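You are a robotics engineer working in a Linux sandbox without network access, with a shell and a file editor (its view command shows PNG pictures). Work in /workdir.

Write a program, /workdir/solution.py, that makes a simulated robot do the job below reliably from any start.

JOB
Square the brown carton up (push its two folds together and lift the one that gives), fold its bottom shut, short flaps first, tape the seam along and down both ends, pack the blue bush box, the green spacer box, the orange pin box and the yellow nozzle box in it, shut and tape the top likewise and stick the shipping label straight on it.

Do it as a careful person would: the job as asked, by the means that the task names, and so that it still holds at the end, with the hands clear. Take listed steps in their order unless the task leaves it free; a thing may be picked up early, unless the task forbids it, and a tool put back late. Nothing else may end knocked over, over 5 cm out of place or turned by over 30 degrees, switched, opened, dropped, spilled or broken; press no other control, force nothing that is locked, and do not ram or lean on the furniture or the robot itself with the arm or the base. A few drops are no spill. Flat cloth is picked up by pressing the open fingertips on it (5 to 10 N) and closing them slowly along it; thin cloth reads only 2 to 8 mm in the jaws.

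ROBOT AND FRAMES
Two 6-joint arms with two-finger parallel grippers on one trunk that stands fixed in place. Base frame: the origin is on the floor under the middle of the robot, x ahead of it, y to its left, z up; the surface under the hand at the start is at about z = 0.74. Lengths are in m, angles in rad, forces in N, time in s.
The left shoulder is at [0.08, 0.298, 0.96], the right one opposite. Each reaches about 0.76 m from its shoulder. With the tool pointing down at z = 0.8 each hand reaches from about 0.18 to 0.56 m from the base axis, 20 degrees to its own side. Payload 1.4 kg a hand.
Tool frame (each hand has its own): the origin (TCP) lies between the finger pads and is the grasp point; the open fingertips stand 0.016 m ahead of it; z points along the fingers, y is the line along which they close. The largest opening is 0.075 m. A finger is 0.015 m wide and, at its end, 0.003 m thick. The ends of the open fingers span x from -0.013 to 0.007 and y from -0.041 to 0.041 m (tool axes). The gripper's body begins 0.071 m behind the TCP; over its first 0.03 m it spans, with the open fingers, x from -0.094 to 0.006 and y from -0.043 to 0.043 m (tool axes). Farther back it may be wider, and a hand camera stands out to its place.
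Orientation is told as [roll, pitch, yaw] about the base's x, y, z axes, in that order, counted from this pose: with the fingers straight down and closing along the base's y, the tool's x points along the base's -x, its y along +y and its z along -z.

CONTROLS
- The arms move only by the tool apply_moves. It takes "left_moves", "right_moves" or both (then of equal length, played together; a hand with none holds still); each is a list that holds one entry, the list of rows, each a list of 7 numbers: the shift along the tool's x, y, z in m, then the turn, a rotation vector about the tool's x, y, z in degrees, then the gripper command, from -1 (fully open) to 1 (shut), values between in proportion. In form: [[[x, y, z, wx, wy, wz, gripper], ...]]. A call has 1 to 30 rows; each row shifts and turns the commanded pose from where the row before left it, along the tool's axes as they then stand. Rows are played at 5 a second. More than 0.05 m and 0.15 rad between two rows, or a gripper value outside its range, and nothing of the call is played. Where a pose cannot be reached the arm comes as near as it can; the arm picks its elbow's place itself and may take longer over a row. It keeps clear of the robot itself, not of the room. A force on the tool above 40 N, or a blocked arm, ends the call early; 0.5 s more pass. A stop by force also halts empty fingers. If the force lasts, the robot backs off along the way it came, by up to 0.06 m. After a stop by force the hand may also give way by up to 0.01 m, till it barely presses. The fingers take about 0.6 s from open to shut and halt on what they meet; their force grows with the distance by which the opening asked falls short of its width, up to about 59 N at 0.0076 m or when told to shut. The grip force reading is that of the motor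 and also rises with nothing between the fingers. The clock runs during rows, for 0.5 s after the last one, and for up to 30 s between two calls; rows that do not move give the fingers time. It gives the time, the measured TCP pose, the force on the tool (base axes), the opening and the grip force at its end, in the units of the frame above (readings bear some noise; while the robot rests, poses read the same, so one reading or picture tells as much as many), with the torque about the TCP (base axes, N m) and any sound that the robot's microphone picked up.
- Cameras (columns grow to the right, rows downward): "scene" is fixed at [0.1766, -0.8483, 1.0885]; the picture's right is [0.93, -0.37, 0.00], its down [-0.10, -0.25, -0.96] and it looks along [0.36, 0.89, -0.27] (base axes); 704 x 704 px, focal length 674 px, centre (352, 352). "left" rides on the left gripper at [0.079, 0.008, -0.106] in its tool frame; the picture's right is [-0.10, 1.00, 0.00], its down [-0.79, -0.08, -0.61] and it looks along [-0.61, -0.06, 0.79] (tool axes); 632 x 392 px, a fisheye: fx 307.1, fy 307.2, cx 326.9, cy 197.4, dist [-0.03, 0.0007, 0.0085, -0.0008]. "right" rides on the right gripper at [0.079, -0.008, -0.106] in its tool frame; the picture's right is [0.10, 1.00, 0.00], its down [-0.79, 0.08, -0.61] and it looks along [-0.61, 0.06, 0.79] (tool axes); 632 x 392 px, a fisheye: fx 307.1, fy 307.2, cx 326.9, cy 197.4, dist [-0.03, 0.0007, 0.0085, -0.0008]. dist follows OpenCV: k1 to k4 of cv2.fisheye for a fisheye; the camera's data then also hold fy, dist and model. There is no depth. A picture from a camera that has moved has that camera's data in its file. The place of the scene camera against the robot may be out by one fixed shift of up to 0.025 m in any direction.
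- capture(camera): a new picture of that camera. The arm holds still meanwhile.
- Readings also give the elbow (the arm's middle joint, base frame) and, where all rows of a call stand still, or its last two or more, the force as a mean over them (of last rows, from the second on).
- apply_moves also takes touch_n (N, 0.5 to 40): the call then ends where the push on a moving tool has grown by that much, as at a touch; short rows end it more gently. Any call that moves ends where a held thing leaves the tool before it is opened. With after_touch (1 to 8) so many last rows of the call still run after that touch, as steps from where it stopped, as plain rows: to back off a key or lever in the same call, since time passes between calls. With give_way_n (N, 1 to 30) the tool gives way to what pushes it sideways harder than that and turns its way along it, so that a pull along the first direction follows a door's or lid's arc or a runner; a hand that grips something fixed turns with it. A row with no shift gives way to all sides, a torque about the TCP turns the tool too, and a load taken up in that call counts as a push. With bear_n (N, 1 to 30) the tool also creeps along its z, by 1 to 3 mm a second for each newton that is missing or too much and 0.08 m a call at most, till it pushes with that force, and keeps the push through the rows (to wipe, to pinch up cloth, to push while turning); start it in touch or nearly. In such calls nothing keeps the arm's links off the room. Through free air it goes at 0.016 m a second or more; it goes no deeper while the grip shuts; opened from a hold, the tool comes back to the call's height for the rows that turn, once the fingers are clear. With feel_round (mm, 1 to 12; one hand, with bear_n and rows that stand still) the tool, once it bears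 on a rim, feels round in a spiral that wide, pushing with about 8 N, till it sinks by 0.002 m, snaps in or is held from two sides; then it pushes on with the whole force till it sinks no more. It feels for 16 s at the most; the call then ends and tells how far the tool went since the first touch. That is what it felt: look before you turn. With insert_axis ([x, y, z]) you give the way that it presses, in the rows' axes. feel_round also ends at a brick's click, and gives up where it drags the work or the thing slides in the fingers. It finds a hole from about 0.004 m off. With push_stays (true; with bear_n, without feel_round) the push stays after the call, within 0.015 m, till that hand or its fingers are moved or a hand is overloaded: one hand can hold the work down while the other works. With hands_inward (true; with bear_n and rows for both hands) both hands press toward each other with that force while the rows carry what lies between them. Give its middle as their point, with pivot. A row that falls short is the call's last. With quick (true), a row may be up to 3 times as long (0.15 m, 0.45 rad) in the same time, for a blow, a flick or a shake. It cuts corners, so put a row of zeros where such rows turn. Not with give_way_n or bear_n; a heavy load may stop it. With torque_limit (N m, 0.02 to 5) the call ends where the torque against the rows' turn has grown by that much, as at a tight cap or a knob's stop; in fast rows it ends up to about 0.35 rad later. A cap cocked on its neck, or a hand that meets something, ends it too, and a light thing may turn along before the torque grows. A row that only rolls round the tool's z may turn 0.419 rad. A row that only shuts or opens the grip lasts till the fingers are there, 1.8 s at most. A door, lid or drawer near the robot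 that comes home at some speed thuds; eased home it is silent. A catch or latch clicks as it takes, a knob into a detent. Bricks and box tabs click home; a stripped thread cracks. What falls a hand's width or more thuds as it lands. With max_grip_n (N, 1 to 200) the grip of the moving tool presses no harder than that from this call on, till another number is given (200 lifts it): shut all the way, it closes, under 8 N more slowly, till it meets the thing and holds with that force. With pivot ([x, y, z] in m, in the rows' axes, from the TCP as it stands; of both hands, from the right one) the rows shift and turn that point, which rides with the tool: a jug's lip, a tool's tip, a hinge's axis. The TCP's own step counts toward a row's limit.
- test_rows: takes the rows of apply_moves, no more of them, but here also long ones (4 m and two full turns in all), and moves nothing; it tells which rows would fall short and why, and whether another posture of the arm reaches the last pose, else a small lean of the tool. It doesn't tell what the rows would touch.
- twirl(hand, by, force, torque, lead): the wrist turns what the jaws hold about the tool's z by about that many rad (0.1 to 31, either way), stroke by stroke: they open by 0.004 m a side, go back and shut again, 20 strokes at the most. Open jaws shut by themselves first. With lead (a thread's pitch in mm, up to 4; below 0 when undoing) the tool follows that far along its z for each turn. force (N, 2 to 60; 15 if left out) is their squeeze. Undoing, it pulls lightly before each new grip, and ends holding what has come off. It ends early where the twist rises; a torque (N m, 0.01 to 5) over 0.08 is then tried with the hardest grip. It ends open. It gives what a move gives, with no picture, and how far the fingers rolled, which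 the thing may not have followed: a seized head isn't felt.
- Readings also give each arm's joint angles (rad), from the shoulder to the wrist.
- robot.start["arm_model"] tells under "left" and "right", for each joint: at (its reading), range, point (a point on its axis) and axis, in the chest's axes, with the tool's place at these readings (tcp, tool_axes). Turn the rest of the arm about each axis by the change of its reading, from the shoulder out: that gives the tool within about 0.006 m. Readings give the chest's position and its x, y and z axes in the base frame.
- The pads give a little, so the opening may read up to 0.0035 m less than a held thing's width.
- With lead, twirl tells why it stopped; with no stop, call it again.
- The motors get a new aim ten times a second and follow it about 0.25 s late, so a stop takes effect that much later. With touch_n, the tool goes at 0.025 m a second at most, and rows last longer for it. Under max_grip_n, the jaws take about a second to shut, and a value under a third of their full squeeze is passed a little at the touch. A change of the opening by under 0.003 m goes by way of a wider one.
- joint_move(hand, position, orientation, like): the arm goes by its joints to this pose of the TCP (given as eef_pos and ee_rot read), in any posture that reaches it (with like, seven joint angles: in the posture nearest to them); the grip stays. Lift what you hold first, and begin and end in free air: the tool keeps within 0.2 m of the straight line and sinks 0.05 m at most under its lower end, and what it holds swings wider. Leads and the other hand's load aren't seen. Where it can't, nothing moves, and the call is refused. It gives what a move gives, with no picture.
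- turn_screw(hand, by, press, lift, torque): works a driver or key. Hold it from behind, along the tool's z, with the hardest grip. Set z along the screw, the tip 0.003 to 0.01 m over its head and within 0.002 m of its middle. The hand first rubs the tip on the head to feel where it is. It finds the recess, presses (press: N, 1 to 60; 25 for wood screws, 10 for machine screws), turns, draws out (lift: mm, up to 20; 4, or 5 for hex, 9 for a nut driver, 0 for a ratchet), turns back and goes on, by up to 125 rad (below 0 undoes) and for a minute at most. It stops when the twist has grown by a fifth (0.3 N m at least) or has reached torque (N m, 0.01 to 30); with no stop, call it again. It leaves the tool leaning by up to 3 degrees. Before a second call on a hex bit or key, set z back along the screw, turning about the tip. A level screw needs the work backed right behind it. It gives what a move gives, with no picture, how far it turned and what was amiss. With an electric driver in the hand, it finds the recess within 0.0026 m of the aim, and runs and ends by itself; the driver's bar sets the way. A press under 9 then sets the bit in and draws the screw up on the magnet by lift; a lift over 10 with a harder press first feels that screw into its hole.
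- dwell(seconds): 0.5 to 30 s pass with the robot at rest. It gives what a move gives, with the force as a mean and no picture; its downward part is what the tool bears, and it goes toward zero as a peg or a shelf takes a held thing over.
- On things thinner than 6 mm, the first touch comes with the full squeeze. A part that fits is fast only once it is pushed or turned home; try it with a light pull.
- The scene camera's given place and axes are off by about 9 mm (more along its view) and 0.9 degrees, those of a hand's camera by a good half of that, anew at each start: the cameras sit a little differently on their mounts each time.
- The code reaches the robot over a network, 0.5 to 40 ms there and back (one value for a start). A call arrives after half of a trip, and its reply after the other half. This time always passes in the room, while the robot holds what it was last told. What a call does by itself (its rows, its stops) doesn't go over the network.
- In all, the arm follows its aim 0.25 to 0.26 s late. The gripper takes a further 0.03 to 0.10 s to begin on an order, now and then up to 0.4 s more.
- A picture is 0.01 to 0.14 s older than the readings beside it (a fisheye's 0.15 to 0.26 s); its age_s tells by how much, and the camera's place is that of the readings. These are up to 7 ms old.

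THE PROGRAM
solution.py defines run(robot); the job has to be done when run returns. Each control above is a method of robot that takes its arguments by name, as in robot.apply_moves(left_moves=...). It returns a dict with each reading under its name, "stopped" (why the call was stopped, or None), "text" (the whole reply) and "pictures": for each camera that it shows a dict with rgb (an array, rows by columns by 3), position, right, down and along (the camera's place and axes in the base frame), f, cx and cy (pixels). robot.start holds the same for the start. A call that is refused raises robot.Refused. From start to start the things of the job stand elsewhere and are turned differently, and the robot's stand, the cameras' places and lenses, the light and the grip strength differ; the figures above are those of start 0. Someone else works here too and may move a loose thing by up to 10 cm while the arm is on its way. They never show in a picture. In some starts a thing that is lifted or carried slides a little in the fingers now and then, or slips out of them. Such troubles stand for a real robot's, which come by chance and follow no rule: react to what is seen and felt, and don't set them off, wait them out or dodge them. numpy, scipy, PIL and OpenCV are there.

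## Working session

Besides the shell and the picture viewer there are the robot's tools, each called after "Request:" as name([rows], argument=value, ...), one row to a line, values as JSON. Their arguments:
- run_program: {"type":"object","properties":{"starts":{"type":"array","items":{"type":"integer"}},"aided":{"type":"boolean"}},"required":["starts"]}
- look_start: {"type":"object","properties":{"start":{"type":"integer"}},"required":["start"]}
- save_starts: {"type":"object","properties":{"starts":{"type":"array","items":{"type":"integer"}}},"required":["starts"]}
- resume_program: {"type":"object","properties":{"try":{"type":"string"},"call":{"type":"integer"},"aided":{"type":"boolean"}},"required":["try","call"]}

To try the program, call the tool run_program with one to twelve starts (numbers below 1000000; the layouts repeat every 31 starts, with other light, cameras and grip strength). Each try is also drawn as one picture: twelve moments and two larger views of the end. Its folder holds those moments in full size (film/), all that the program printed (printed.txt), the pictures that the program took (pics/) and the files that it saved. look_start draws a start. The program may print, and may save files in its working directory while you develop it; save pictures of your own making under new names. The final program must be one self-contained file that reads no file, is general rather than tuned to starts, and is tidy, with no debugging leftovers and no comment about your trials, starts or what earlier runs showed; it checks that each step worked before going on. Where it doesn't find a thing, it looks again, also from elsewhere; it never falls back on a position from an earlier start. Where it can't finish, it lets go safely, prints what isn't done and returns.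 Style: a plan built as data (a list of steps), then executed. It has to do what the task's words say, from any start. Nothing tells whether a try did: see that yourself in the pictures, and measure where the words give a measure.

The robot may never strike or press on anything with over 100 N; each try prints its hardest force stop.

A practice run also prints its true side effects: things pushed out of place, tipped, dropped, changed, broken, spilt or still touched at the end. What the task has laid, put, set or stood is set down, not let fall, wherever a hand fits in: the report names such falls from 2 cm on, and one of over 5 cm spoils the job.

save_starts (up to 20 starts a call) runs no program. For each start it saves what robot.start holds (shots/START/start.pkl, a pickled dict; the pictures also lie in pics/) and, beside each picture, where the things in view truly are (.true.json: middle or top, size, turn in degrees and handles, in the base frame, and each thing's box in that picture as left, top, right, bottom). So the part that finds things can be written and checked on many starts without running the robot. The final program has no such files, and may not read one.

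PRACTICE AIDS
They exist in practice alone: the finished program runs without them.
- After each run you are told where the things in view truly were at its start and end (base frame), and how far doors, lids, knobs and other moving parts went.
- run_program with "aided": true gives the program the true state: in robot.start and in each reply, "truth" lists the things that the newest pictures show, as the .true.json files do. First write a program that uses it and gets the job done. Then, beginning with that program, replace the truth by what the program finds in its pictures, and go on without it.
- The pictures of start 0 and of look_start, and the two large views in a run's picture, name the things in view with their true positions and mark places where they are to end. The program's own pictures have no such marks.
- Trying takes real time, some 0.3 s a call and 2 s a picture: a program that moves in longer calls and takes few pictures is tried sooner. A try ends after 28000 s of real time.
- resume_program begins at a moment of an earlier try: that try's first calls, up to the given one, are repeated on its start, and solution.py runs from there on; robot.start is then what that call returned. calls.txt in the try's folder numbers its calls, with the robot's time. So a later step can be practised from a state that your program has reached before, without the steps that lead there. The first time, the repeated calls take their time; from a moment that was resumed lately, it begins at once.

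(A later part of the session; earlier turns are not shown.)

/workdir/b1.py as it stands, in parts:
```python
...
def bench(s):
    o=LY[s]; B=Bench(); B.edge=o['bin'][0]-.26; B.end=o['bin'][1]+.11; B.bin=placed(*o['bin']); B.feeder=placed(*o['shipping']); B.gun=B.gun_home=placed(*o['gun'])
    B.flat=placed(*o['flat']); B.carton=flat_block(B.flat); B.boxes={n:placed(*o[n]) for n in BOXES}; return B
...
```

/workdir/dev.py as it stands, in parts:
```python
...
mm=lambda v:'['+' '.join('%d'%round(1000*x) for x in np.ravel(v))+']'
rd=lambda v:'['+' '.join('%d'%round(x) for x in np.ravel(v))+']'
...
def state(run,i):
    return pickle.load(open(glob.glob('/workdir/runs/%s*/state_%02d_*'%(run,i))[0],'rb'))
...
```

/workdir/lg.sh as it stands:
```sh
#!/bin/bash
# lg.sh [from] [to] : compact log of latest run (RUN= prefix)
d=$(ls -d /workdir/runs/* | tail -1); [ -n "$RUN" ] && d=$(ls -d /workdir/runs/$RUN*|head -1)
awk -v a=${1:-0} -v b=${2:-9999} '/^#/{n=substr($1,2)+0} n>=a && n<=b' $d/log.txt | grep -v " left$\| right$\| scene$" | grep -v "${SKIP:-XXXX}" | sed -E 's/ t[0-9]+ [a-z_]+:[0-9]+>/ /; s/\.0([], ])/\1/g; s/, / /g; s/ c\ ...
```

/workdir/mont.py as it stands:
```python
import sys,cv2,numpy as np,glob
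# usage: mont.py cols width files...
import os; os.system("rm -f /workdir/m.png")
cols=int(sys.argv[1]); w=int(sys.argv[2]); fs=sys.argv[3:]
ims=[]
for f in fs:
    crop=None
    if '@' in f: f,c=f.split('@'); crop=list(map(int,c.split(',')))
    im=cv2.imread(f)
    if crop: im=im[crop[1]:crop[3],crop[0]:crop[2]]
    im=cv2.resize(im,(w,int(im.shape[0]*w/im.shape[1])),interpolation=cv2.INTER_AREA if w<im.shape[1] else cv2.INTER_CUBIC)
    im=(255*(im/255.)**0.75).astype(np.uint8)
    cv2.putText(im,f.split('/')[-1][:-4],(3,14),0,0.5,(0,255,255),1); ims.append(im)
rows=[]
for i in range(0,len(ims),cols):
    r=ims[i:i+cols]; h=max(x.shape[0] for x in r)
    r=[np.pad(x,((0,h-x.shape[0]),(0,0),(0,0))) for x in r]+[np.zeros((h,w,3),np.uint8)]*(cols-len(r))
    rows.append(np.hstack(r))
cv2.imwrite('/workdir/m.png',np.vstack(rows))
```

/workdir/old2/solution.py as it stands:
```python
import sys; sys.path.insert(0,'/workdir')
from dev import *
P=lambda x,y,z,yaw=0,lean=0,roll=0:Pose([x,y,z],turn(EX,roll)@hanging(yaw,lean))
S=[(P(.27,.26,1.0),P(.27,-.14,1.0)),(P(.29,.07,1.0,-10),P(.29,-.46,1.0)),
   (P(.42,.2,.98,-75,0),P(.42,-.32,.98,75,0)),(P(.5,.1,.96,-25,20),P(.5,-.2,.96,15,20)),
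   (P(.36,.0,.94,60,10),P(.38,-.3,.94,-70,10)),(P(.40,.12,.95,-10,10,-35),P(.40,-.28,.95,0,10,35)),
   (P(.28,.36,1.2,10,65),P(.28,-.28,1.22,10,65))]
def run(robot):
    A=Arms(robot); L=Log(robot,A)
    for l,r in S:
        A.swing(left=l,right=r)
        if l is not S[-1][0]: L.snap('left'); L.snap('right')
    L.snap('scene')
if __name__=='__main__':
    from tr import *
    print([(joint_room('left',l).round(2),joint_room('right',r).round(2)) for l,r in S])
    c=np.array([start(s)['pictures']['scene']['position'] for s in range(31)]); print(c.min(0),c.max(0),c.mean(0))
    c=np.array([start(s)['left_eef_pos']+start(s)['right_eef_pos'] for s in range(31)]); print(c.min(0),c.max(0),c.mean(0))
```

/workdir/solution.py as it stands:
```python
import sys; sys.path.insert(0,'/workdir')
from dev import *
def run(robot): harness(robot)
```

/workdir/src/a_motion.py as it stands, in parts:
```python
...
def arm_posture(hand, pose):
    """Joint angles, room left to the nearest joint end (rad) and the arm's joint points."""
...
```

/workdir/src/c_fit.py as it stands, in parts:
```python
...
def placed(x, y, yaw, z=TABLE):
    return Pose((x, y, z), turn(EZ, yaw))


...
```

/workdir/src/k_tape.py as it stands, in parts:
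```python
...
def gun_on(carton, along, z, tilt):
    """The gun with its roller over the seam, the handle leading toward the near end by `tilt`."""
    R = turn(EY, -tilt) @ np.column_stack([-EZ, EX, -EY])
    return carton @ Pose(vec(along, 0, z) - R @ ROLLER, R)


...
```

Request:
run_program(starts=[3,4,13,17,22,21], aided=true)

```text
start 3: the program ran to its end; ended at 547 s after 326 calls; force stops 0; side effects: none; picture: runs/076_start3/film.png
truly, at the start (base frame, m): brown carton middle [0.5, -0.045, 0.742], turned -90.0 degrees; blue bush box middle [0.539, 0.154, 0.759], turned 175.0 degrees; brown carton inside top [0.455, -0.045, 0.828], turned -90.0 degrees; green spacer box middle [0.392, 0.314, 0.757], turned -42.0 degrees; orange pin box middle [0.714, 0.098, 0.755], turned 75.0 degrees; yellow nozzle box middle [0.558, 0.26, 0.758], turned -22.0 degrees; shipping label middle [0.67, 0.205, 0.815], turned -90.0 degrees; brown carton front bottom flap middle [0.406, -0.045, 0.742], turned to 0.0 degrees (shut 90.0, open 0.0); brown carton left bottom flap middle [0.41, -0.01, 0.749], turned to 0.0 degrees (shut 90.0, open 0.0); brown carton back bottom flap middle [0.406, -0.215, 0.752], turned to 0.0 degrees (shut 90.0, open 0.0); brown carton right bottom flap middle [0.41, -0.25, 0.745], turned to -0.0 degrees (shut 90.0, open 0.0); brown carton left wall middle [0.5, -0.01, 0.749], turned to 2.0 degrees (shut 90.0, open 0.0); brown carton back wall middle [0.5, -0.215, 0.752], turned to 178.0 degrees (shut 90.0, open 0.0); brown carton right wall middle [0.5, -0.25, 0.745], turned to 2.0 degrees (shut 90.0, open 0.0); brown carton left top flap middle [0.59, -0.01, 0.749], turned to 0.0 degrees (shut 90.0, open 0.0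); brown carton front top flap middle [0.594, -0.045, 0.742], turned to 0.0 degrees (shut 90.0, open 0.0)
truly, at the end (base frame, m): brown carton middle [0.376, -0.183, 0.792], turned 151.0 degrees; blue bush box middle [0.461, -0.16, 0.766], turned 60.0 degrees; brown carton inside top [0.418, -0.107, 0.748], turned 151.0 degrees; orange pin box middle [0.714, 0.098, 0.755], turned 75.0 degrees; yellow nozzle box middle [0.558, 0.26, 0.758], turned -22.0 degrees; shipping label middle [0.67, 0.205, 0.815], turned -90.0 degrees; brown carton right top flap middle [0.314, -0.048, 0.882], turned to 1.2 degrees (shut 90.0, open 0.0); brown carton front top flap middle [0.376, -0.182, 0.886], turned to 1.3 degrees (shut 90.0, open 0.0); brown carton left top flap middle [0.526, -0.168, 0.882], turned to 0.0 degrees (shut 90.0, open 0.0); brown carton back top flap middle [0.464, -0.033, 0.886], turned to -0.3 degrees (shut 90.0, open 0.0); brown carton right wall middle [0.314, -0.048, 0.792], turned to 91.2 degrees (shut 90.0, open 0.0); brown carton left wall middle [0.526, -0.168, 0.792], turned to 91.2 degrees (shut 90.0, open 0.0); brown carton back wall middle [0.464, -0.033, 0.792], turned to 88.8 degrees (shut 90.0, open 0.0); brown carton left bottom flap middle [0.489, -0.146, 0.746], turned to 89.8 degrees (shut 90.0, open 0.0); brown carton front bottom flap middle [0.397, -0.145, 0.742], turned to 90.1 degrees (shut 90.0, open 0.0); brown carton back bottom flap middle [0.443, -0.071, 0.742], turned to 90.1 degrees (shut 90.0, open 0.0)
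truly, parts that move: brown carton front bottom flap turns from 90 (shut) to 0 (open) degrees: 0 at the start, -2.9 to 90.3 on the way, 90.1 at the end; brown carton left bottom flap turns from 90 (shut) to 0 (open) degrees: 0 at the start, 0 to 149.5 on the way, 89.8 at the end; brown carton back bottom flap turns from 90 (shut) to 0 (open) degrees: 0 at the start, -1.1 to 90.3 on the way, 90.1 at the end; brown carton right bottom flap turns from 90 (shut) to 0 (open) degrees: -0 at the start, -0 to 98.3 on the way, 89.9 at the end; brown carton left wall turns from 90 (shut) to 0 (open) degrees: 2 at the start, 2 to 127.4 on the way, 91.2 at the end; brown carton back wall turns from 90 (shut) to 0 (open) degrees: 178 at the start, 52.6 to 178 on the way, 88.8 at the end; brown carton right wall turns from 90 (shut) to 0 (open) degrees: 2 at the start, 2 to 127.4 on the way, 91.2 at the end; brown carton left top flap turns from 90 (shut) to 0 (open) degrees: 0 at the start, 0 to 0 on the way, 0 at the end
0#21 1#22 2#47 3#67 4#78 5#171 6#255 7#290 8#301 FAILED 9 #326 the blue box has slipped out and is not to be seen

start 4: the program ran to its end; ended at 608 s after 354 calls; force stops 0; side effects: none; picture: runs/076_start4/film.png
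truly, at the start (base frame, m): brown carton middle [0.457, -0.218, 0.742], turned -89.0 degrees; blue bush box middle [0.305, -0.02, 0.759], turned 168.0 degrees; brown carton inside top [0.413, -0.219, 0.828], turned -89.0 degrees; green spacer box middle [0.352, 0.167, 0.757], turned -174.0 degrees; orange pin box middle [0.481, 0.016, 0.755], turned 68.0 degrees; yellow nozzle box middle [0.494, 0.125, 0.758], turned 55.0 degrees; shipping label middle [0.612, 0.031, 0.815], turned -120.0 degrees; brown carton front bottom flap middle [0.363, -0.22, 0.742], turned to 0.0 degrees (shut 90.0, open 0.0); brown carton left bottom flap middle [0.367, -0.185, 0.749], turned to 0.0 degrees (shut 90.0, open 0.0); brown carton back bottom flap middle [0.367, -0.39, 0.752], turned to 0.0 degrees (shut 90.0, open 0.0); brown carton left wall middle [0.457, -0.183, 0.749], turned to 2.0 degrees (shut 90.0, open 0.0); brown carton back wall middle [0.46, -0.388, 0.752], turned to 178.0 degrees (shut 90.0, open 0.0); brown carton right bottom flap middle [0.371, -0.425, 0.745], turned to -0.0 degrees (shut 90.0, open 0.0); brown carton right wall middle [0.461, -0.424, 0.745], turned to 2.0 degrees (shut 90.0, open 0.0); brown carton front top flap middle [0.551, -0.217, 0.742], turned to 0.0 degrees (shut 90.0, open 0.0); brown carton left top flap middle [0.547, -0.182, 0.749], turned to 0.0 degrees (shut 90.0, open 0.0)
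truly, at the end (base frame, m): brown carton middle [0.347, -0.208, 0.792], turned 151.0 degrees; blue bush box middle [0.424, -0.183, 0.766], turned -119.0 degrees; brown carton inside top [0.389, -0.133, 0.748], turned 151.0 degrees; green spacer box middle [0.352, 0.167, 0.757], turned -174.0 degrees; orange pin box middle [0.36, 0.088, 0.755], turned 88.0 degrees; yellow nozzle box middle [0.494, 0.125, 0.758], turned 55.0 degrees; shipping label middle [0.612, 0.031, 0.815], turned -120.0 degrees; brown carton right top flap middle [0.281, -0.072, 0.882], turned to 1.2 degrees (shut 90.0, open 0.0); brown carton front top flap middle [0.347, -0.208, 0.886], turned to 1.0 degrees (shut 90.0, open 0.0); brown carton left top flap middle [0.493, -0.191, 0.882], turned to -0.0 degrees (shut 90.0, open 0.0); brown carton back top flap middle [0.426, -0.054, 0.886], turned to -0.0 degrees (shut 90.0, open 0.0); brown carton right wall middle [0.28, -0.071, 0.792], turned to 87.7 degrees (shut 90.0, open 0.0); brown carton left wall middle [0.493, -0.191, 0.792], turned to 87.7 degrees (shut 90.0, open 0.0); brown carton back wall middle [0.426, -0.054, 0.792], turned to 92.3 degrees (shut 90.0, open 0.0); brown carton right bottom flap middle [0.319, -0.091, 0.746], turned to 89.8 degrees (shut 90.0, open 0.0); brown carton left bottom flap middle [0.454, -0.171, 0.746], turned to 89.8 degrees (shut 90.0, open 0.0)
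truly, parts that move: brown carton front bottom flap turns from 90 (shut) to 0 (open) degrees: 0 at the start, -1.5 to 90.3 on the way, 90.1 at the end; brown carton left bottom flap turns from 90 (shut) to 0 (open) degrees: 0 at the start, -0.4 to 150.6 on the way, 89.8 at the end; brown carton back bottom flap turns from 90 (shut) to 0 (open) degrees: 0 at the start, -0.7 to 90.3 on the way, 90.1 at the end; brown carton left wall turns from 90 (shut) to 0 (open) degrees: 2 at the start, 2 to 127.8 on the way, 87.7 at the end; brown carton back wall turns from 90 (shut) to 0 (open) degrees: 178 at the start, 52.2 to 178 on the way, 92.3 at the end; brown carton right bottom flap turns from 90 (shut) to 0 (open) degrees: -0 at the start, -0 to 96.9 on the way, 89.8 at the end; brown carton right wall turns from 90 (shut) to 0 (open) degrees: 2 at the start, 2 to 127.8 on the way, 87.7 at the end; brown carton front top flap turns from 90 (shut) to 0 (open) degrees: 0 at the start, -1.2 to 6.7 on the way, 1 at the end
0#21 1#42 2#67 3#85 4#106 5#198 6#280 7#318 8#329 FAILED 9 #354 the blue box has slipped out and is not to be seen

start 13: the program ran to its end; ended at 587 s after 340 calls; force stops 0; side effects: none; picture: runs/076_start13/film.png
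truly, at the start (base frame, m): brown carton middle [0.36, -0.191, 0.742], turned -68.0 degrees; blue bush box middle [0.354, 0.023, 0.759], turned 170.0 degrees; brown carton inside top [0.319, -0.208, 0.828], turned -68.0 degrees; green spacer box middle [0.275, 0.168, 0.757], turned -145.0 degrees; orange pin box middle [0.631, -0.095, 0.755], turned 76.0 degrees; yellow nozzle box middle [0.376, 0.14, 0.758], turned 77.0 degrees; shipping label middle [0.504, 0.081, 0.815], turned -73.0 degrees; brown carton front bottom flap middle [0.273, -0.227, 0.742], turned to 0.0 degrees (shut 90.0, open 0.0); brown carton left bottom flap middle [0.264, -0.193, 0.749], turned to 0.0 degrees (shut 90.0, open 0.0); brown carton left wall middle [0.347, -0.159, 0.749], turned to 2.0 degrees (shut 90.0, open 0.0); brown carton back bottom flap middle [0.338, -0.384, 0.752], turned to 0.0 degrees (shut 90.0, open 0.0); brown carton back wall middle [0.425, -0.348, 0.752], turned to 178.0 degrees (shut 90.0, open 0.0); brown carton right bottom flap middle [0.355, -0.415, 0.745], turned to -0.0 degrees (shut 90.0, open 0.0); brown carton right wall middle [0.438, -0.381, 0.745], turned to 2.0 degrees (shut 90.0, open 0.0); brown carton front top flap middle [0.447, -0.156, 0.742], turned to 0.0 degrees (shut 90.0, open 0.0); brown carton left top flap middle [0.43, -0.125, 0.749], turned to 0.0 degrees (shut 90.0, open 0.0)
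truly, at the end (base frame, m): brown carton middle [0.35, -0.211, 0.792], turned 150.0 degrees; blue bush box middle [0.431, -0.194, 0.766], turned -120.0 degrees; green spacer box middle [0.275, 0.168, 0.757], turned -145.0 degrees; orange pin box middle [0.402, 0.064, 0.755], turned 88.0 degrees; yellow nozzle box middle [0.376, 0.14, 0.758], turned 77.0 degrees; shipping label middle [0.503, 0.082, 0.815], turned -74.0 degrees; brown carton front top flap middle [0.349, -0.211, 0.886], turned to -0.8 degrees (shut 90.0, open 0.0); brown carton right top flap middle [0.287, -0.075, 0.882], turned to 0.9 degrees (shut 90.0, open 0.0); brown carton left top flap middle [0.498, -0.196, 0.882], turned to 0.0 degrees (shut 90.0, open 0.0); brown carton back top flap middle [0.434, -0.059, 0.886], turned to -0.2 degrees (shut 90.0, open 0.0); brown carton right wall middle [0.286, -0.074, 0.792], turned to 89.1 degrees (shut 90.0, open 0.0); brown carton left wall middle [0.498, -0.196, 0.792], turned to 89.1 degrees (shut 90.0, open 0.0); brown carton back wall middle [0.434, -0.059, 0.792], turned to 90.9 degrees (shut 90.0, open 0.0); brown carton left bottom flap middle [0.46, -0.175, 0.746], turned to 89.9 degrees (shut 90.0, open 0.0); brown carton back bottom flap middle [0.413, -0.096, 0.742], turned to 90.1 degrees (shut 90.0, open 0.0); brown carton right bottom flap middle [0.324, -0.095, 0.746], turned to 89.9 degrees (shut 90.0, open 0.0)
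truly, parts that move: brown carton front bottom flap turns from 90 (shut) to 0 (open) degrees: 0 at the start, -1.4 to 90.3 on the way, 90.1 at the end; brown carton left bottom flap turns from 90 (shut) to 0 (open) degrees: 0 at the start, 0 to 157.2 on the way, 89.9 at the end; brown carton left wall turns from 90 (shut) to 0 (open) degrees: 2 at the start, 2 to 128.7 on the way, 89.1 at the end; brown carton back bottom flap turns from 90 (shut) to 0 (open) degrees: 0 at the start, -0.2 to 90.3 on the way, 90.1 at the end; brown carton back wall turns from 90 (shut) to 0 (open) degrees: 178 at the start, 51.3 to 178 on the way, 90.9 at the end; brown carton right bottom flap turns from 90 (shut) to 0 (open) degrees: -0 at the start, -0 to 95.6 on the way, 89.9 at the end; brown carton right wall turns from 90 (shut) to 0 (open) degrees: 2 at the start, 2 to 128.7 on the way, 89.1 at the end; brown carton front top flap turns from 90 (shut) to 0 (open) degrees: 0 at the start, -1.9 to 5.7 on the way, -0.8 at the end
0#21 1#42 2#67 3#84 4#95 5#187 6#269 7#304 8#315 FAILED 9 #340 the blue box has slipped out and is not to be seen

start 17: the program ran to its end; ended at 420 s after 266 calls; force stops 0; side effects: pk carton back bottom is still touched; pk gun is still touched; picture: runs/076_start17/film.png
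truly, at the start (base frame, m): brown carton middle [0.448, -0.19, 0.742], turned -62.0 degrees; blue bush box middle [0.32, 0.007, 0.759], turned -47.0 degrees; brown carton inside top [0.409, -0.211, 0.828], turned -62.0 degrees; green spacer box middle [0.341, 0.112, 0.757], turned -100.0 degrees; orange pin box middle [0.432, 0.05, 0.755], turned -172.0 degrees; yellow nozzle box middle [0.633, -0.106, 0.758], turned 93.0 degrees; shipping label middle [0.55, 0.047, 0.815], turned -77.0 degrees; brown carton left bottom flap middle [0.352, -0.202, 0.749], turned to 0.0 degrees (shut 90.0, open 0.0); brown carton front bottom flap middle [0.365, -0.235, 0.742], turned to 0.0 degrees (shut 90.0, open 0.0); notes bin middle [0.47, 0.265, 0.802], turned -90.0 degrees; brown carton left wall middle [0.431, -0.159, 0.749], turned to 2.0 degrees (shut 90.0, open 0.0); brown carton back bottom flap middle [0.446, -0.384, 0.752], turned to 0.0 degrees (shut 90.0, open 0.0); brown carton right bottom flap middle [0.466, -0.414, 0.745], turned to -0.0 degrees (shut 90.0, open 0.0); brown carton back wall middle [0.528, -0.34, 0.752], turned to 178.0 degrees (shut 90.0, open 0.0); brown carton left top flap middle [0.511, -0.117, 0.749], turned to 0.0 degrees (shut 90.0, open 0.0); brown carton right wall middle [0.545, -0.371, 0.745], turned to 2.0 degrees (shut 90.0, open 0.0)
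truly, at the end (base frame, m): brown carton middle [0.349, -0.197, 0.876], turned -30.0 degrees; blue bush box middle [0.262, 0.331, 0.759], turned -151.0 degrees; brown carton inside top [0.392, -0.122, 0.921], turned -30.0 degrees; green spacer box middle [0.341, 0.112, 0.757], turned -100.0 degrees; orange pin box middle [0.259, 0.231, 0.755], turned -150.0 degrees; yellow nozzle box middle [0.44, 0.101, 0.758], turned 59.0 degrees; shipping label middle [0.55, 0.047, 0.815], turned -77.0 degrees; brown carton back bottom flap middle [0.413, -0.084, 0.927], turned to 90.2 degrees (shut 90.0, open 0.0); brown carton right bottom flap middle [0.46, -0.161, 0.923], turned to 90.0 degrees (shut 90.0, open 0.0); brown carton back wall middle [0.435, -0.046, 0.876], turned to 90.1 degrees (shut 90.0, open 0.0); red tape gun middle [0.183, -0.016, 1.063], turned -25.0 degrees; brown carton front bottom flap middle [0.37, -0.16, 0.927], turned to 90.3 degrees (shut 90.0, open 0.0); brown carton left bottom flap middle [0.323, -0.083, 0.923], turned to 90.6 degrees (shut 90.0, open 0.0); brown carton right wall middle [0.498, -0.182, 0.876], turned to 89.9 degrees (shut 90.0, open 0.0); brown carton back top flap middle [0.434, -0.047, 0.783], turned to 1.6 degrees (shut 90.0, open 0.0); brown carton left wall middle [0.286, -0.061, 0.876], turned to 89.9 degrees (shut 90.0, open 0.0)
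truly, parts that move: brown carton left bottom flap turns from 90 (shut) to 0 (open) degrees: 0 at the start, 0 to 151.5 on the way, 90.6 at the end; brown carton front bottom flap turns from 90 (shut) to 0 (open) degrees: 0 at the start, -1.6 to 90.3 on the way, 90.3 at the end; brown carton left wall turns from 90 (shut) to 0 (open) degrees: 2 at the start, 2 to 128.3 on the way, 89.9 at the end; brown carton back bottom flap turns from 90 (shut) to 0 (open) degrees: 0 at the start, -0.5 to 90.3 on the way, 90.2 at the end; brown carton right bottom flap turns from 90 (shut) to 0 (open) degrees: -0 at the start, -0 to 96.6 on the way, 90 at the end; brown carton back wall turns from 90 (shut) to 0 (open) degrees: 178 at the start, 51.7 to 178 on the way, 90.1 at the end; brown carton left top flap turns from 90 (shut) to 0 (open) degrees: 0 at the start, 0 to 0 on the way, 0 at the end; brown carton right wall turns from 90 (shut) to 0 (open) degrees: 2 at the start, 2 to 128.3 on the way, 89.9 at the end
0#21 1#53 2#78 3#95 4#116 5#210   NOTE #265 t419 lay_strip:150>roll_tape:126 the right forearm leant on something, up to 5 N
  NOTE #266 t420 lay_strip:150>roll_tape:126 right hand out of reach, approached as far as the arm can: row 2 (row 2: the arm would meet the robot's body; short by 0.007 m and the right forearm leant on something, up to 7 N
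FAILED 6 #266 the tape gun was held up

start 22: the program ran to its end; ended at 204 s after 114 calls; force stops 0; side effects: none; picture: runs/076_start22/film.png
truly, at the start (base frame, m): blue bush box middle [0.431, 0.242, 0.759], turned 151.0 degrees; brown carton inside top [0.432, -0.206, 0.828], turned -79.0 degrees; green spacer box middle [0.573, 0.008, 0.757], turned 175.0 degrees; orange pin box middle [0.557, 0.134, 0.755], turned 170.0 degrees; yellow nozzle box middle [0.737, -0.049, 0.758], turned 84.0 degrees; shipping label middle [0.726, 0.076, 0.815], turned -96.0 degrees; brown carton left bottom flap middle [0.381, -0.18, 0.749], turned to 0.0 degrees (shut 90.0, open 0.0); brown carton front bottom flap middle [0.384, -0.215, 0.742], turned to 0.0 degrees (shut 90.0, open 0.0); brown carton left wall middle [0.469, -0.163, 0.749], turned to 2.0 degrees (shut 90.0, open 0.0); brown carton back bottom flap middle [0.415, -0.382, 0.752], turned to 0.0 degrees (shut 90.0, open 0.0); brown carton right bottom flap middle [0.426, -0.416, 0.745], turned to -0.0 degrees (shut 90.0, open 0.0); brown carton back wall middle [0.508, -0.365, 0.752], turned to 178.0 degrees (shut 90.0, open 0.0); brown carton left top flap middle [0.558, -0.146, 0.749], turned to 0.0 degrees (shut 90.0, open 0.0); brown carton front top flap middle [0.568, -0.18, 0.742], turned to 0.0 degrees (shut 90.0, open 0.0); brown carton right wall middle [0.514, -0.399, 0.745], turned to 2.0 degrees (shut 90.0, open 0.0); brown carton back top flap middle [0.6, -0.347, 0.752], turned to 0.0 degrees (shut 90.0, open 0.0)
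truly, at the end (base frame, m): blue bush box middle [0.431, 0.242, 0.759], turned 151.0 degrees; brown carton inside top [0.432, -0.206, 0.828], turned -79.0 degrees; green spacer box middle [0.394, 0.322, 0.757], turned -65.0 degrees; orange pin box middle [0.419, 0.159, 0.755], turned 89.0 degrees; yellow nozzle box middle [0.747, -0.032, 0.758], turned 78.0 degrees; shipping label middle [0.726, 0.076, 0.815], turned -96.0 degrees; label feeder middle [0.752, 0.073, 0.777], turned -96.0 degrees; brown carton left top flap middle [0.558, -0.146, 0.749], turned to 0.0 degrees (shut 90.0, open 0.0); brown carton front top flap middle [0.568, -0.18, 0.742], turned to 0.0 degrees (shut 90.0, open 0.0); brown carton left wall middle [0.469, -0.163, 0.749], turned to 2.0 degrees (shut 90.0, open 0.0); notes bin middle [0.62, 0.266, 0.802], turned -90.0 degrees; brown carton back top flap middle [0.6, -0.347, 0.752], turned to 0.0 degrees (shut 90.0, open 0.0); brown carton left bottom flap middle [0.381, -0.18, 0.749], turned to 0.0 degrees (shut 90.0, open 0.0); brown carton front bottom flap middle [0.384, -0.215, 0.742], turned to 0.0 degrees (shut 90.0, open 0.0); samples bin middle [0.96, 0.16, 0.802], turned 0.0 degrees; brown carton right top flap middle [0.603, -0.382, 0.745], turned to -0.0 degrees (shut 90.0, open 0.0)
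truly, parts that move: brown carton left bottom flap turns from 90 (shut) to 0 (open) degrees: 0 at the start, 0 to 0 on the way, 0 at the end; brown carton front bottom flap turns from 90 (shut) to 0 (open) degrees: 0 at the start, 0 to 0 on the way, 0 at the end; brown carton left wall turns from 90 (shut) to 0 (open) degrees: 2 at the start, 2 to 2 on the way, 2 at the end; brown carton back bottom flap turns from 90 (shut) to 0 (open) degrees: 0 at the start, 0 to 0 on the way, 0 at the end; brown carton right bottom flap turns from 90 (shut) to 0 (open) degrees: -0 at the start, -0 to -0 on the way, -0 at the end; brown carton back wall turns from 90 (shut) to 0 (open) degrees: 178 at the start, 178 to 178 on the way, 178 at the end; brown carton left top flap turns from 90 (shut) to 0 (open) degrees: 0 at the start, 0 to 0 on the way, 0 at the end; brown carton front top flap turns from 90 (shut) to 0 (open) degrees: 0 at the start, 0 to 0 on the way, 0 at the end
0#27 1#108   NOTE #109 t197 slide_flat:102>travel:78 left hand out of reach, approached as far as the arm can: row 25 (row 25: the arm would meet the other arm; short by 0.017 m and 0
  NOTE #111 t200 slide_flat:102>travel:78 left hand out of reach, approached as far as the arm can: row 3 (row 3: the arm would meet the other arm; short by 0.012 m and 0.0
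  NOTE #113 t202 slide_flat:102>travel:78 left hand out of reach, approached as far as the arm can: row 2 (row 2: the arm would meet the other arm; short by 0.038 m and 0.0
FAILED 2 #114 the left arm is held up on its way

start 21: the program ran to its end; ended at 586 s after 349 calls; force stops 0; side effects: none; picture: runs/076_start21/film.png
truly, at the start (base frame, m): brown carton middle [0.4, -0.145, 0.742], turned -90.0 degrees; blue bush box middle [0.305, 0.043, 0.759], turned -76.0 degrees; brown carton inside top [0.355, -0.145, 0.828], turned -90.0 degrees; green spacer box middle [0.255, 0.235, 0.757], turned -19.0 degrees; orange pin box middle [0.463, 0.059, 0.755], turned 89.0 degrees; yellow nozzle box middle [0.406, 0.18, 0.758], turned -146.0 degrees; shipping label middle [0.57, 0.105, 0.815], turned -90.0 degrees; brown carton front bottom flap middle [0.306, -0.145, 0.742], turned to 0.0 degrees (shut 90.0, open 0.0); brown carton left bottom flap middle [0.31, -0.11, 0.749], turned to 0.0 degrees (shut 90.0, open 0.0); brown carton left wall middle [0.4, -0.11, 0.749], turned to 2.0 degrees (shut 90.0, open 0.0); brown carton back bottom flap middle [0.306, -0.315, 0.752], turned to 0.0 degrees (shut 90.0, open 0.0); brown carton back wall middle [0.4, -0.315, 0.752], turned to 178.0 degrees (shut 90.0, open 0.0); brown carton right bottom flap middle [0.31, -0.35, 0.745], turned to -0.0 degrees (shut 90.0, open 0.0); brown carton right wall middle [0.4, -0.35, 0.745], turned to 2.0 degrees (shut 90.0, open 0.0); brown carton front top flap middle [0.494, -0.145, 0.742], turned to 0.0 degrees (shut 90.0, open 0.0); brown carton left top flap middle [0.49, -0.11, 0.749], turned to 0.0 degrees (shut 90.0, open 0.0)
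truly, at the end (base frame, m): brown carton middle [0.341, -0.202, 0.792], turned 150.0 degrees; blue bush box middle [0.427, -0.181, 0.766], turned -120.0 degrees; brown carton inside top [0.385, -0.127, 0.748], turned 150.0 degrees; green spacer box middle [0.255, 0.235, 0.757], turned -19.0 degrees; orange pin box middle [0.463, 0.059, 0.755], turned 89.0 degrees; yellow nozzle box middle [0.406, 0.18, 0.758], turned -146.0 degrees; shipping label middle [0.57, 0.105, 0.815], turned -90.0 degrees; brown carton right top flap middle [0.282, -0.068, 0.882], turned to 1.2 degrees (shut 90.0, open 0.0); brown carton front top flap middle [0.342, -0.202, 0.886], turned to 1.3 degrees (shut 90.0, open 0.0); brown carton left top flap middle [0.492, -0.19, 0.882], turned to 0.0 degrees (shut 90.0, open 0.0); brown carton back top flap middle [0.433, -0.054, 0.886], turned to -0.4 degrees (shut 90.0, open 0.0); brown carton right wall middle [0.282, -0.067, 0.792], turned to 91.5 degrees (shut 90.0, open 0.0); brown carton left wall middle [0.492, -0.19, 0.792], turned to 91.5 degrees (shut 90.0, open 0.0); brown carton back wall middle [0.433, -0.055, 0.792], turned to 88.5 degrees (shut 90.0, open 0.0); brown carton right bottom flap middle [0.318, -0.09, 0.746], turned to 89.8 degrees (shut 90.0, open 0.0); brown carton left bottom flap middle [0.455, -0.167, 0.745], turned to 89.8 degrees (shut 90.0, open 0.0)
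truly, parts that move: brown carton front bottom flap turns from 90 (shut) to 0 (open) degrees: 0 at the start, -1.5 to 90.3 on the way, 90.1 at the end; brown carton left bottom flap turns from 90 (shut) to 0 (open) degrees: 0 at the start, -0.1 to 154.5 on the way, 89.8 at the end; brown carton left wall turns from 90 (shut) to 0 (open) degrees: 2 at the start, 2 to 127.7 on the way, 91.5 at the end; brown carton back bottom flap turns from 90 (shut) to 0 (open) degrees: 0 at the start, -1.5 to 90.3 on the way, 90.1 at the end; brown carton back wall turns from 90 (shut) to 0 (open) degrees: 178 at the start, 52.3 to 178 on the way, 88.5 at the end; brown carton right bottom flap turns from 90 (shut) to 0 (open) degrees: -0 at the start, -0 to 96.8 on the way, 89.8 at the end; brown carton right wall turns from 90 (shut) to 0 (open) degrees: 2 at the start, 2 to 127.7 on the way, 91.5 at the end; brown carton front top flap turns from 90 (shut) to 0 (open) degrees: 0 at the start, -1.9 to 5.1 on the way, 1.3 at the end
0#24 1#36 2#61 3#80 4#91 5#196 6#278 7#313 8#324 FAILED 9 #349 the blue box has slipped out and is not to be seen
```

```bash
cd /workdir; RUN=076_start3 ./lg.sh 78 128 | grep -v ":[0-9]* |l .*|r " | cut -c1-150; RUN=076_start3 ./lg.sh 302 326| cut -c1-120; ls runs/076_start3/o31*
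```

```text
#78 t153 :3 in[421 -102 921] y-33 rw=81
== 5 fold the bottom shut
#79 :78 |l [282 -48 1045] F[1 -2 2] in[421 -102 921] y-33 rw=81
#80 :78 |r [544 -198 1029] F[-1 0 1] in[421 -102 921] y-33 rw=81
   fit card [433 -106] [-32 9 -0 -1 -0 1 -0 -1 -0 -1] a0.88 n417
   fit card [450 -121] [-29 -1 90 -1 90 2 -0 -1 -1 0] a0.90 n345
   fit card [454 -119] [-30 -1 45 -1 47 -1 -2 -2 -1 3] a0.87 n468
#101 :78 |r [266 -330 1022] F[1 0 1] in[454 -125 921] y-31 lbf=53 rbf=46 rw=91
#102 :78 |l [457 -38 1058] F[4 -4 2] w44.6 in[454 -125 921] y-31 lbf=53 rbf=46 rw=91
   fit card [453 -117] [-30 -0 45 1 46 2 0 -0 -1 0] a0.91 n470
#106 :45 |l [454 -38 1010] F[-2 2 0] w2.9 lbf=53 rbf=46 rw=91
#107 :69 |l [420 -16 1060] F[-2 3 -3] w45.4 lbf=53 rbf=46 rw=91
   fit card [428 -100] [-28 0 45 -0 46 3 -1 -1 -0 -0] a0.95 n413
#111 :78 |l [314 -74 1051] F[2 -4 2] lbf=53 rbf=46 rw=91
#112 :78 |r [506 -168 1034] F[-5 -1 -3] lbf=53 rbf=46 rw=91
   fit card [427 -102] [-28 -0 52 -1 46 -0 -1 -1 -1 2] a0.90 n439
   fit card [427 -101] [-29 2 90 -2 90 6 -1 -1 -0 0] a0.93 n343
#126 :103 |l [367 -86 929] F[-3 2 2] in[426 -100 921] y-31 lbf=111 rbf=97 rw=91
#127 :103 |l [364 -74 911] F[-2 4 2] in[424 -99 921] y-32 lbf=126 rbf=97 rw=91
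#128 :103 |l [351 -69 896] F[-2 3 1] in[421 -97 921] y-31 lbf=141 rbf=97 rw=91
#302 :78 |r [318 -279 1020] F[0 0 0] w74.9 in[415 -104 748] y151 rw=91
#303 :78 |l [540 121 846] F[-2 0 0] w74.9 in[415 -104 748] y151
   fit blue [534 164] [86] a0.96 n115
#305 :54 |l [542 143 780] F[5 -3 -1] w74.9 rw=91
#306 :55 |l [542 143 779] F[-5 2 0] w50 rw=91
#307 :57 |l [571 121 817] F[-8 6 -4] w50 rw=91
#308 :78 |l [443 -173 1003] F[4 -6 0] w50 rw=91
   fit card [421 -101] [-28 3 1 -1 1 -1 87 90 90 90] a0.78 n457
#312 :78 |l [446 -172 1003] F[0 2 -2] w50 rw=91
#313 :74 |l [453 -174 806] F[1 -1 -1] w50 rw=91
#314 :74 |l [455 -177 797] F[-5 5 0] w50 rw=91stopped in row 1 (left hand): the force on the tool changed by as much as 
#315 :77 |l [448 -174 1007] F[4 -6 2] w64.1 rw=91
#316 :78 |l [348 235 980] F[4 -1 1] w64.1 rw=91
#317 :78 |r [446 -134 983] F[3 -1 0] w74.9 rw=91
#319 :78 |l [448 75 920] F[0 -1 1] w64.1 rw=91
#321 :78 |l [348 -46 990] F[-2 4 -2] w64.1 rw=91
   fit blue [468 -164] [-28] a0.50 n102
   fit blue [467 -163] [152] a0.49 n101
   fit blue [467 -164] [-28] a0.48 n62
#323 :78 |l [448 75 918] F[0 1 2] w64.1 in[418 -107 748] y151 rw=91
   fit blue [468 -164] [-28] a0.34 n151
   fit blue [467 -164] [-28] a0.33 n92
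#325 :78 |l [348 -45 990] F[0 1 -1] w64.1 rw=91
   fit blue [468 -163] [-28] a0.50 n202
   fit blue [468 -163] [152] a0.50 n201
   fit blue [467 -163] [-28] a0.50 n125
   fit blue [464 -160] [-19] a0.30 n128
runs/076_start3/o310_right.png
runs/076_start3/o311_scene.png
runs/076_start3/o318_right.png
```

```bash
cd /workdir && RUN=076_start22 W=260 ./lg.sh 28 114 | sed 's/ c\[.*y-79//; s/ in\[.*y-79//' | awk 'NR<50 || /#1[01][0-9]/' | cut -c1-130 | tail -62; RUN=076_start17 W=420 ./lg.sh 258 266
```

```text
#29 :78 |l [559 23 840] F[-6 2 0] w71 
   fit green [575 10] [84] a0.89 n105
#31 :54 |l [572 -5 776] F[-6 3 1] w71 
#32 :55 |l [571 -5 775] F[4 -1 3] w48.2 
#33 :57 |l [566 6 811] F[5 -3 -2] w47.7 
#34 :78 |l [377 319 823] F[0 0 -1] w47.5 rw=2
#35 :74 |l [390 325 788] F[-3 -1 0] w47.5 rw=2
#36 :74 |l [395 325 774] F[0 -1 2] w44.8 rw=2stopped in row 1 (left hand): the force on the tool changed by as much as was asked; 
#37 :77 |l [379 321 821] F[2 0 -1] w58.9 rw=2
#38 :78 |r [270 -333 1020] F[0 -1 -1] w75 rw=2
#39 :78 |l [538 103 837] F[5 -3 0] w65.8 
   fit orange [554 148] [80] a0.95 n94
#41 :54 |l [553 126 774] F[-1 0 2] w65.8 
#42 :55 |l [552 126 773] F[0 0 0] w42.7 
#43 :57 |l [545 119 808] F[-1 1 -3] w42.7 
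#44 :78 |l [395 154 821] F[2 -1 -3] w42.7 rw=2
#45 :74 |l [411 154 787] F[-2 1 -2] w42.7 rw=2
#46 :74 |l [418 152 773] F[0 0 1] w39.8 stopped in row 1 (left hand): the force on the tool changed by as much as was asked; the c
#47 :77 |l [397 152 822] F[0 1 -2] w53.8 rw=2
#48 :78 |l [279 325 1013] F[1 0 -2] w53.8 rw=2
#49 :78 |r [683 -58 832] F[-1 0 1] w71 
   fit yellow [740 -45] [174] a0.80 n81
#51 :54 |r [720 -43 774] F[-7 -3 3] w71 
#52 :55 |r [720 -43 773] F[6 3 0] w51 
#53 :59 |r [684 -61 828] F[5 2 -1] w71 
#54 :78 |l [279 325 1014] F[1 -1 0] w53.8 
#55 :78 |r [684 -61 828] F[2 1 0] w71 
   fit yellow [739 -44] [173] a0.78 n87
#57 :54 |r [719 -42 774] F[-9 -4 2] w71 
#58 :55 |r [718 -42 772] F[-4 -1 0] w51 
#59 :59 |r [683 -58 827] F[6 3 -2] w71 
#60 :78 |l [279 325 1014] F[0 0 0] w53.8 
#61 :78 |r [683 -59 827] F[3 1 0] w71 
   fit yellow [739 -42] [172] a0.76 n85
#63 :54 |r [720 -40 773] F[-8 -4 2] w71 
#64 :55 |r [720 -40 772] F[4 2 0] w51.4 
#65 :59 |r [683 -57 830] F[4 2 -2] w71.2 
#66 :78 |l [279 325 1014] F[0 0 0] w53.8 
#67 :78 |r [683 -57 829] F[4 2 -1] w71.2 
   fit yellow [740 -40] [172] a0.78 n85
#69 :54 |r [720 -38 773] F[-8 -4 2] w71.2 
#70 :55 |r [720 -39 772] F[-8 -4 3] w50.9 
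#71 :59 |r [684 -53 828] F[6 3 -2] w70.7 
#72 :78 |l [279 325 1014] F[0 0 0] w53.8 
#73 :78 |r [684 -54 827] F[3 1 -2] w70.7 
   fit yellow [740 -38] [171] a0.78 n85
#75 :54 |r [720 -35 774] F[-8 -4 2] w70.7 
#76 :55 |r [720 -35 773] F[-6 -3 2] w50.7 
#100 :55 |r [713 -26 773] F[-7 -3 2] w50.9 
#101 :59 |r [677 -41 830] F[6 4 -1] w70.7 
#102 :78 |l [279 325 1014] F[0 0 0] w53.8 
#103 :78 |r [677 -41 830] F[2 2 0] w70.7 
#105 :54 |r [714 -24 775] F[-10 -5 5] w70.6 
#106 :55 |r [714 -24 773] F[6 2 0] w51 
#107 :59 |r [679 -40 830] F[6 3 -2] w71 
#108 t190 :3 
#109 :78 |l [496 -8 1024] F[3 -1 2] left hand out of reach approached as far as the arm can: row 25 (row 25: the arm would meet th
#110 :80 |l [490 12 1070] F[-1 0 -2] 
#111 :78 |l [489 -31 1026] F[-3 3 -2] left hand out of reach approached as far as the arm can: row 3 (row 3: the arm would meet th
#112 :80 |l [483 -12 1074] F[-1 0 -2] 
#113 :78 |l [484 -43 1039] F[5 -3 2] left hand out of reach approached as far as the arm can: row 2 (row 2: the arm would meet the
#114 :80 |l [476 -24 1090] F[-3 2 -3] 
#258 :126 |r [234 -33 1114] F[2 0 1] w21.8 in[392 -122 921] y-30 lbf=91heard: rip
#259 :126 |r [212 -20 1108] F[0 2 3] w21.8 in[392 -122 921] y-30 lbf=91
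#260 :126 |r [187 -6 1100] F[0 -1 2] w21.8 in[392 -122 921] y-30 lbf=91heard: rip
#261 :148 |l [440 -98 983] F[-1 0 0] in[392 -122 921] y-30 lbf=91 rw=90
#262 :149 |l [438 -96 952] F[1 0 13] in[391 -122 921] y-30 lbf=91 rw=90
#263 :149 |l [437 -95 950] F[-1 0 16] in[392 -122 921] y-30 lbf=91 rw=90
#264 :126 |r [172 1 1108] F[1 -1 -5] w21.8 in[392 -122 921] y-30 lbf=91 rw=90
#265 :126 |r [144 15 1093] F[0 0 -2] w21.8 in[392 -122 921] y-30 lbf=91 rw=90the right forearm leant on something up to 5 N
#266 :126 |r [142 18 1086] F[1 -1 -1] w21.8 in[392 -122 921] y-30 lbf=91 rw=90right hand out of reach approached as far as the arm can: row 2 (row 2: the arm would meet the robot's body; short by 0.007 m and the right forearm leant on something up to 7 N
```

```bash
cd /workdir && python3 mont.py 3 520 runs/076_start3/o318_right.png runs/076_start22/o050_right.png runs/076_start22/film/11*.png runs/076_start17/film/11*.png runs/076_start3/o322_left.png; ls runs/076_start22/pics | sed -n 60,70p; for s in 3 4 13 21; do grep -A3 "lay_strip:149" runs/076_start$s/log.txt | tail -2 | cut -c1-130; done
```

```text
127_right.png
#228 t333 lay_strip:150>roll_tape:126 |r [188 49 1082] F[1 -2 -3] w22.0 c[368 -175 876] t90 in[415 -102 921] y-32.0 bbf=90 fbf=90 
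#229 t334 lay_strip:150>roll_tape:126 |r [183 54 1045] F[-1 -1 -2] w22.0 c[368 -175 876] t90 in[415 -102 921] y-32.0 bbf=90 fbf=90
#253 t384 lay_strip:150>roll_tape:126 |r [145 6 1086] F[1 0 -2] w21.9 c[341 -201 876] t90 in[381 -124 921] y-28.0 bbf=90 fbf=90 lb
#254 t385 lay_strip:150>roll_tape:126 |r [138 10 1049] F[0 0 -4] w21.9 c[341 -201 876] t90 in[381 -124 921] y-28.0 bbf=90 fbf=90 l
#242 t368 lay_strip:150>roll_tape:126 |r [144 27 1086] F[1 0 -3] w22.0 c[344 -184 876] t90 in[386 -108 921] y-28.0 bbf=90 fbf=90 l
#243 t370 lay_strip:150>roll_tape:126 |r [137 31 1049] F[1 0 -1] w22.0 c[344 -184 876] t90 in[386 -108 921] y-28.0 bbf=90 fbf=90 l
#251 t364 lay_strip:150>roll_tape:126 |r [167 24 1084] F[1 -3 -5] w21.8 c[351 -203 876] t90 in[397 -130 921] y-32.0 bbf=90 fbf=90 
#252 t365 lay_strip:150>roll_tape:126 |r [163 28 1047] F[-1 3 -4] w21.8 c[351 -203 876] t90 in[397 -130 921] y-32.0 bbf=90 fbf=90 
```

View /workdir/m.png

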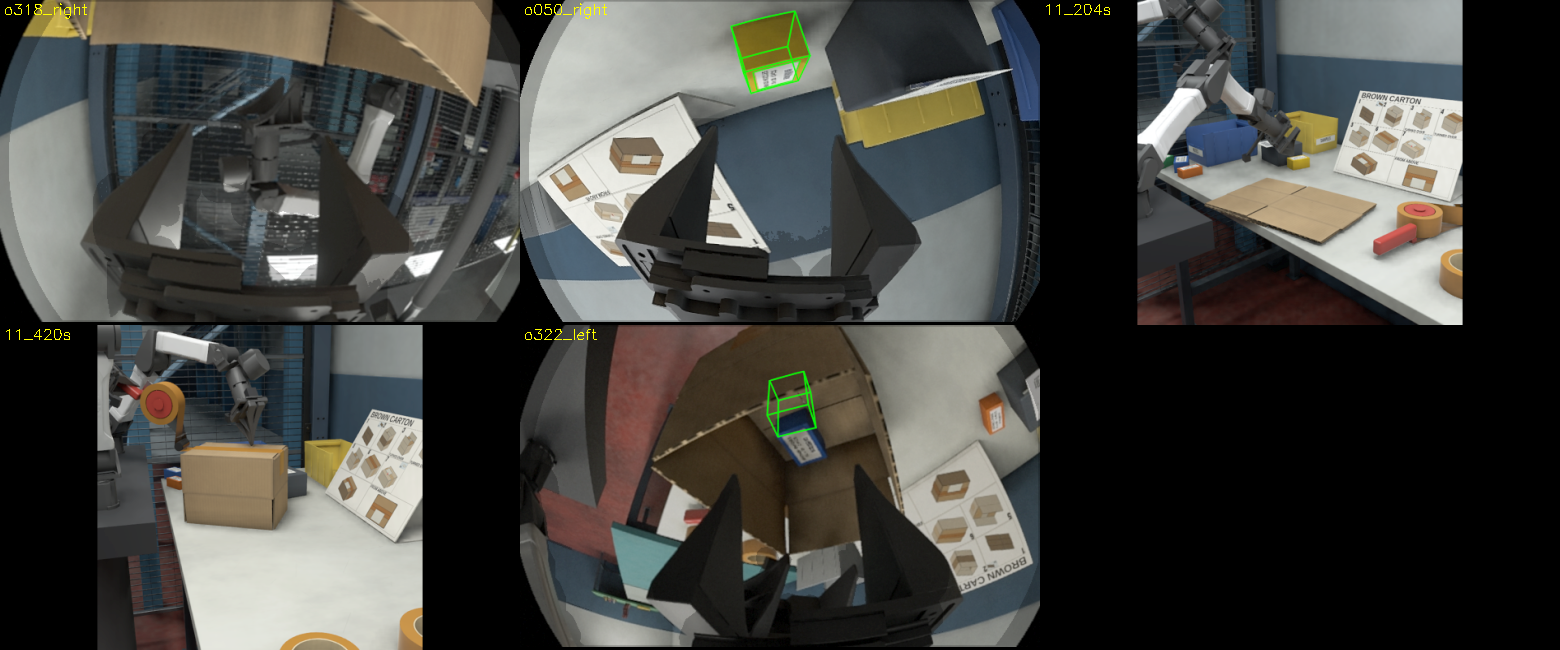

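```bash
cd /workdir && cat > /tmp/t.py <<'E'
from dev import *
for s in (3,4,13,21,17):
    J=state('076_start%d'%s,6)[0]; K=J.bench.standing
    L=[l for l in open('/workdir/runs/076_start%d/log.txt'%s) if 'fit red' in l][-1].strip(); print(s,mm(K.p),round(K.yaw),L, rd(np.degrees(J.arms.offsets['right'])))
for x,y,yaw in ((.39,-.12,-28),(.41,-.12,-28),(.42,-.1,-28),(.39,-.12,-35)):
  for w in ((-END-.012,TOP,52),(-END-.012,-.012,55),(-END,-.04,55),(-END-.02,-.05,50),(-END-.05,-.01,20)):
    P=gun_on(placed(x,y,yaw,.9235),*w)@TAPING_GRIP; q,room,j=arm_posture('right',P); print(x,y,yaw,mm(P.p),rd(np.degrees(q)),'%.2f'%room,*[mm(a) for a in j[1:]],'cam',mm(P@CAMERA))
E
PYTHONPATH=. python3 /tmp/t.py; grep -h "#26[56]" runs/076_start17/calls.txt | cut -c1-300; sed -n 265,266p runs/076_start17/calls.txt | cut -c1-400
```

```text
265 418.9 s apply_moves
266 419.8 s apply_movesTraceback (most recent call last):
  File "/tmp/t.py", line 1, in <module>
    from dev import *
  File "/workdir/dev.py", line 5, in <module>
    _t=open(_f).read(); _text+=_t; exec(compile(_t, _f, 'exec'))
                                   ~~~~^^^^^^^^^^^^^^^^^^^^^^^^^
  File "/workdir/src/a_motion.py", line 5, in <module>
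    import cv2
ModuleNotFoundError: No module named 'cv2'
```

```bash
cd /workdir && python3 -c "
import cv2
im=cv2.imread('runs/076_start17/film.png'); print(im.shape); h=im.shape[0]
cv2.imwrite('m.png',im[int(h*.55):])"
```

```text
(1000, 1280, 3)
```

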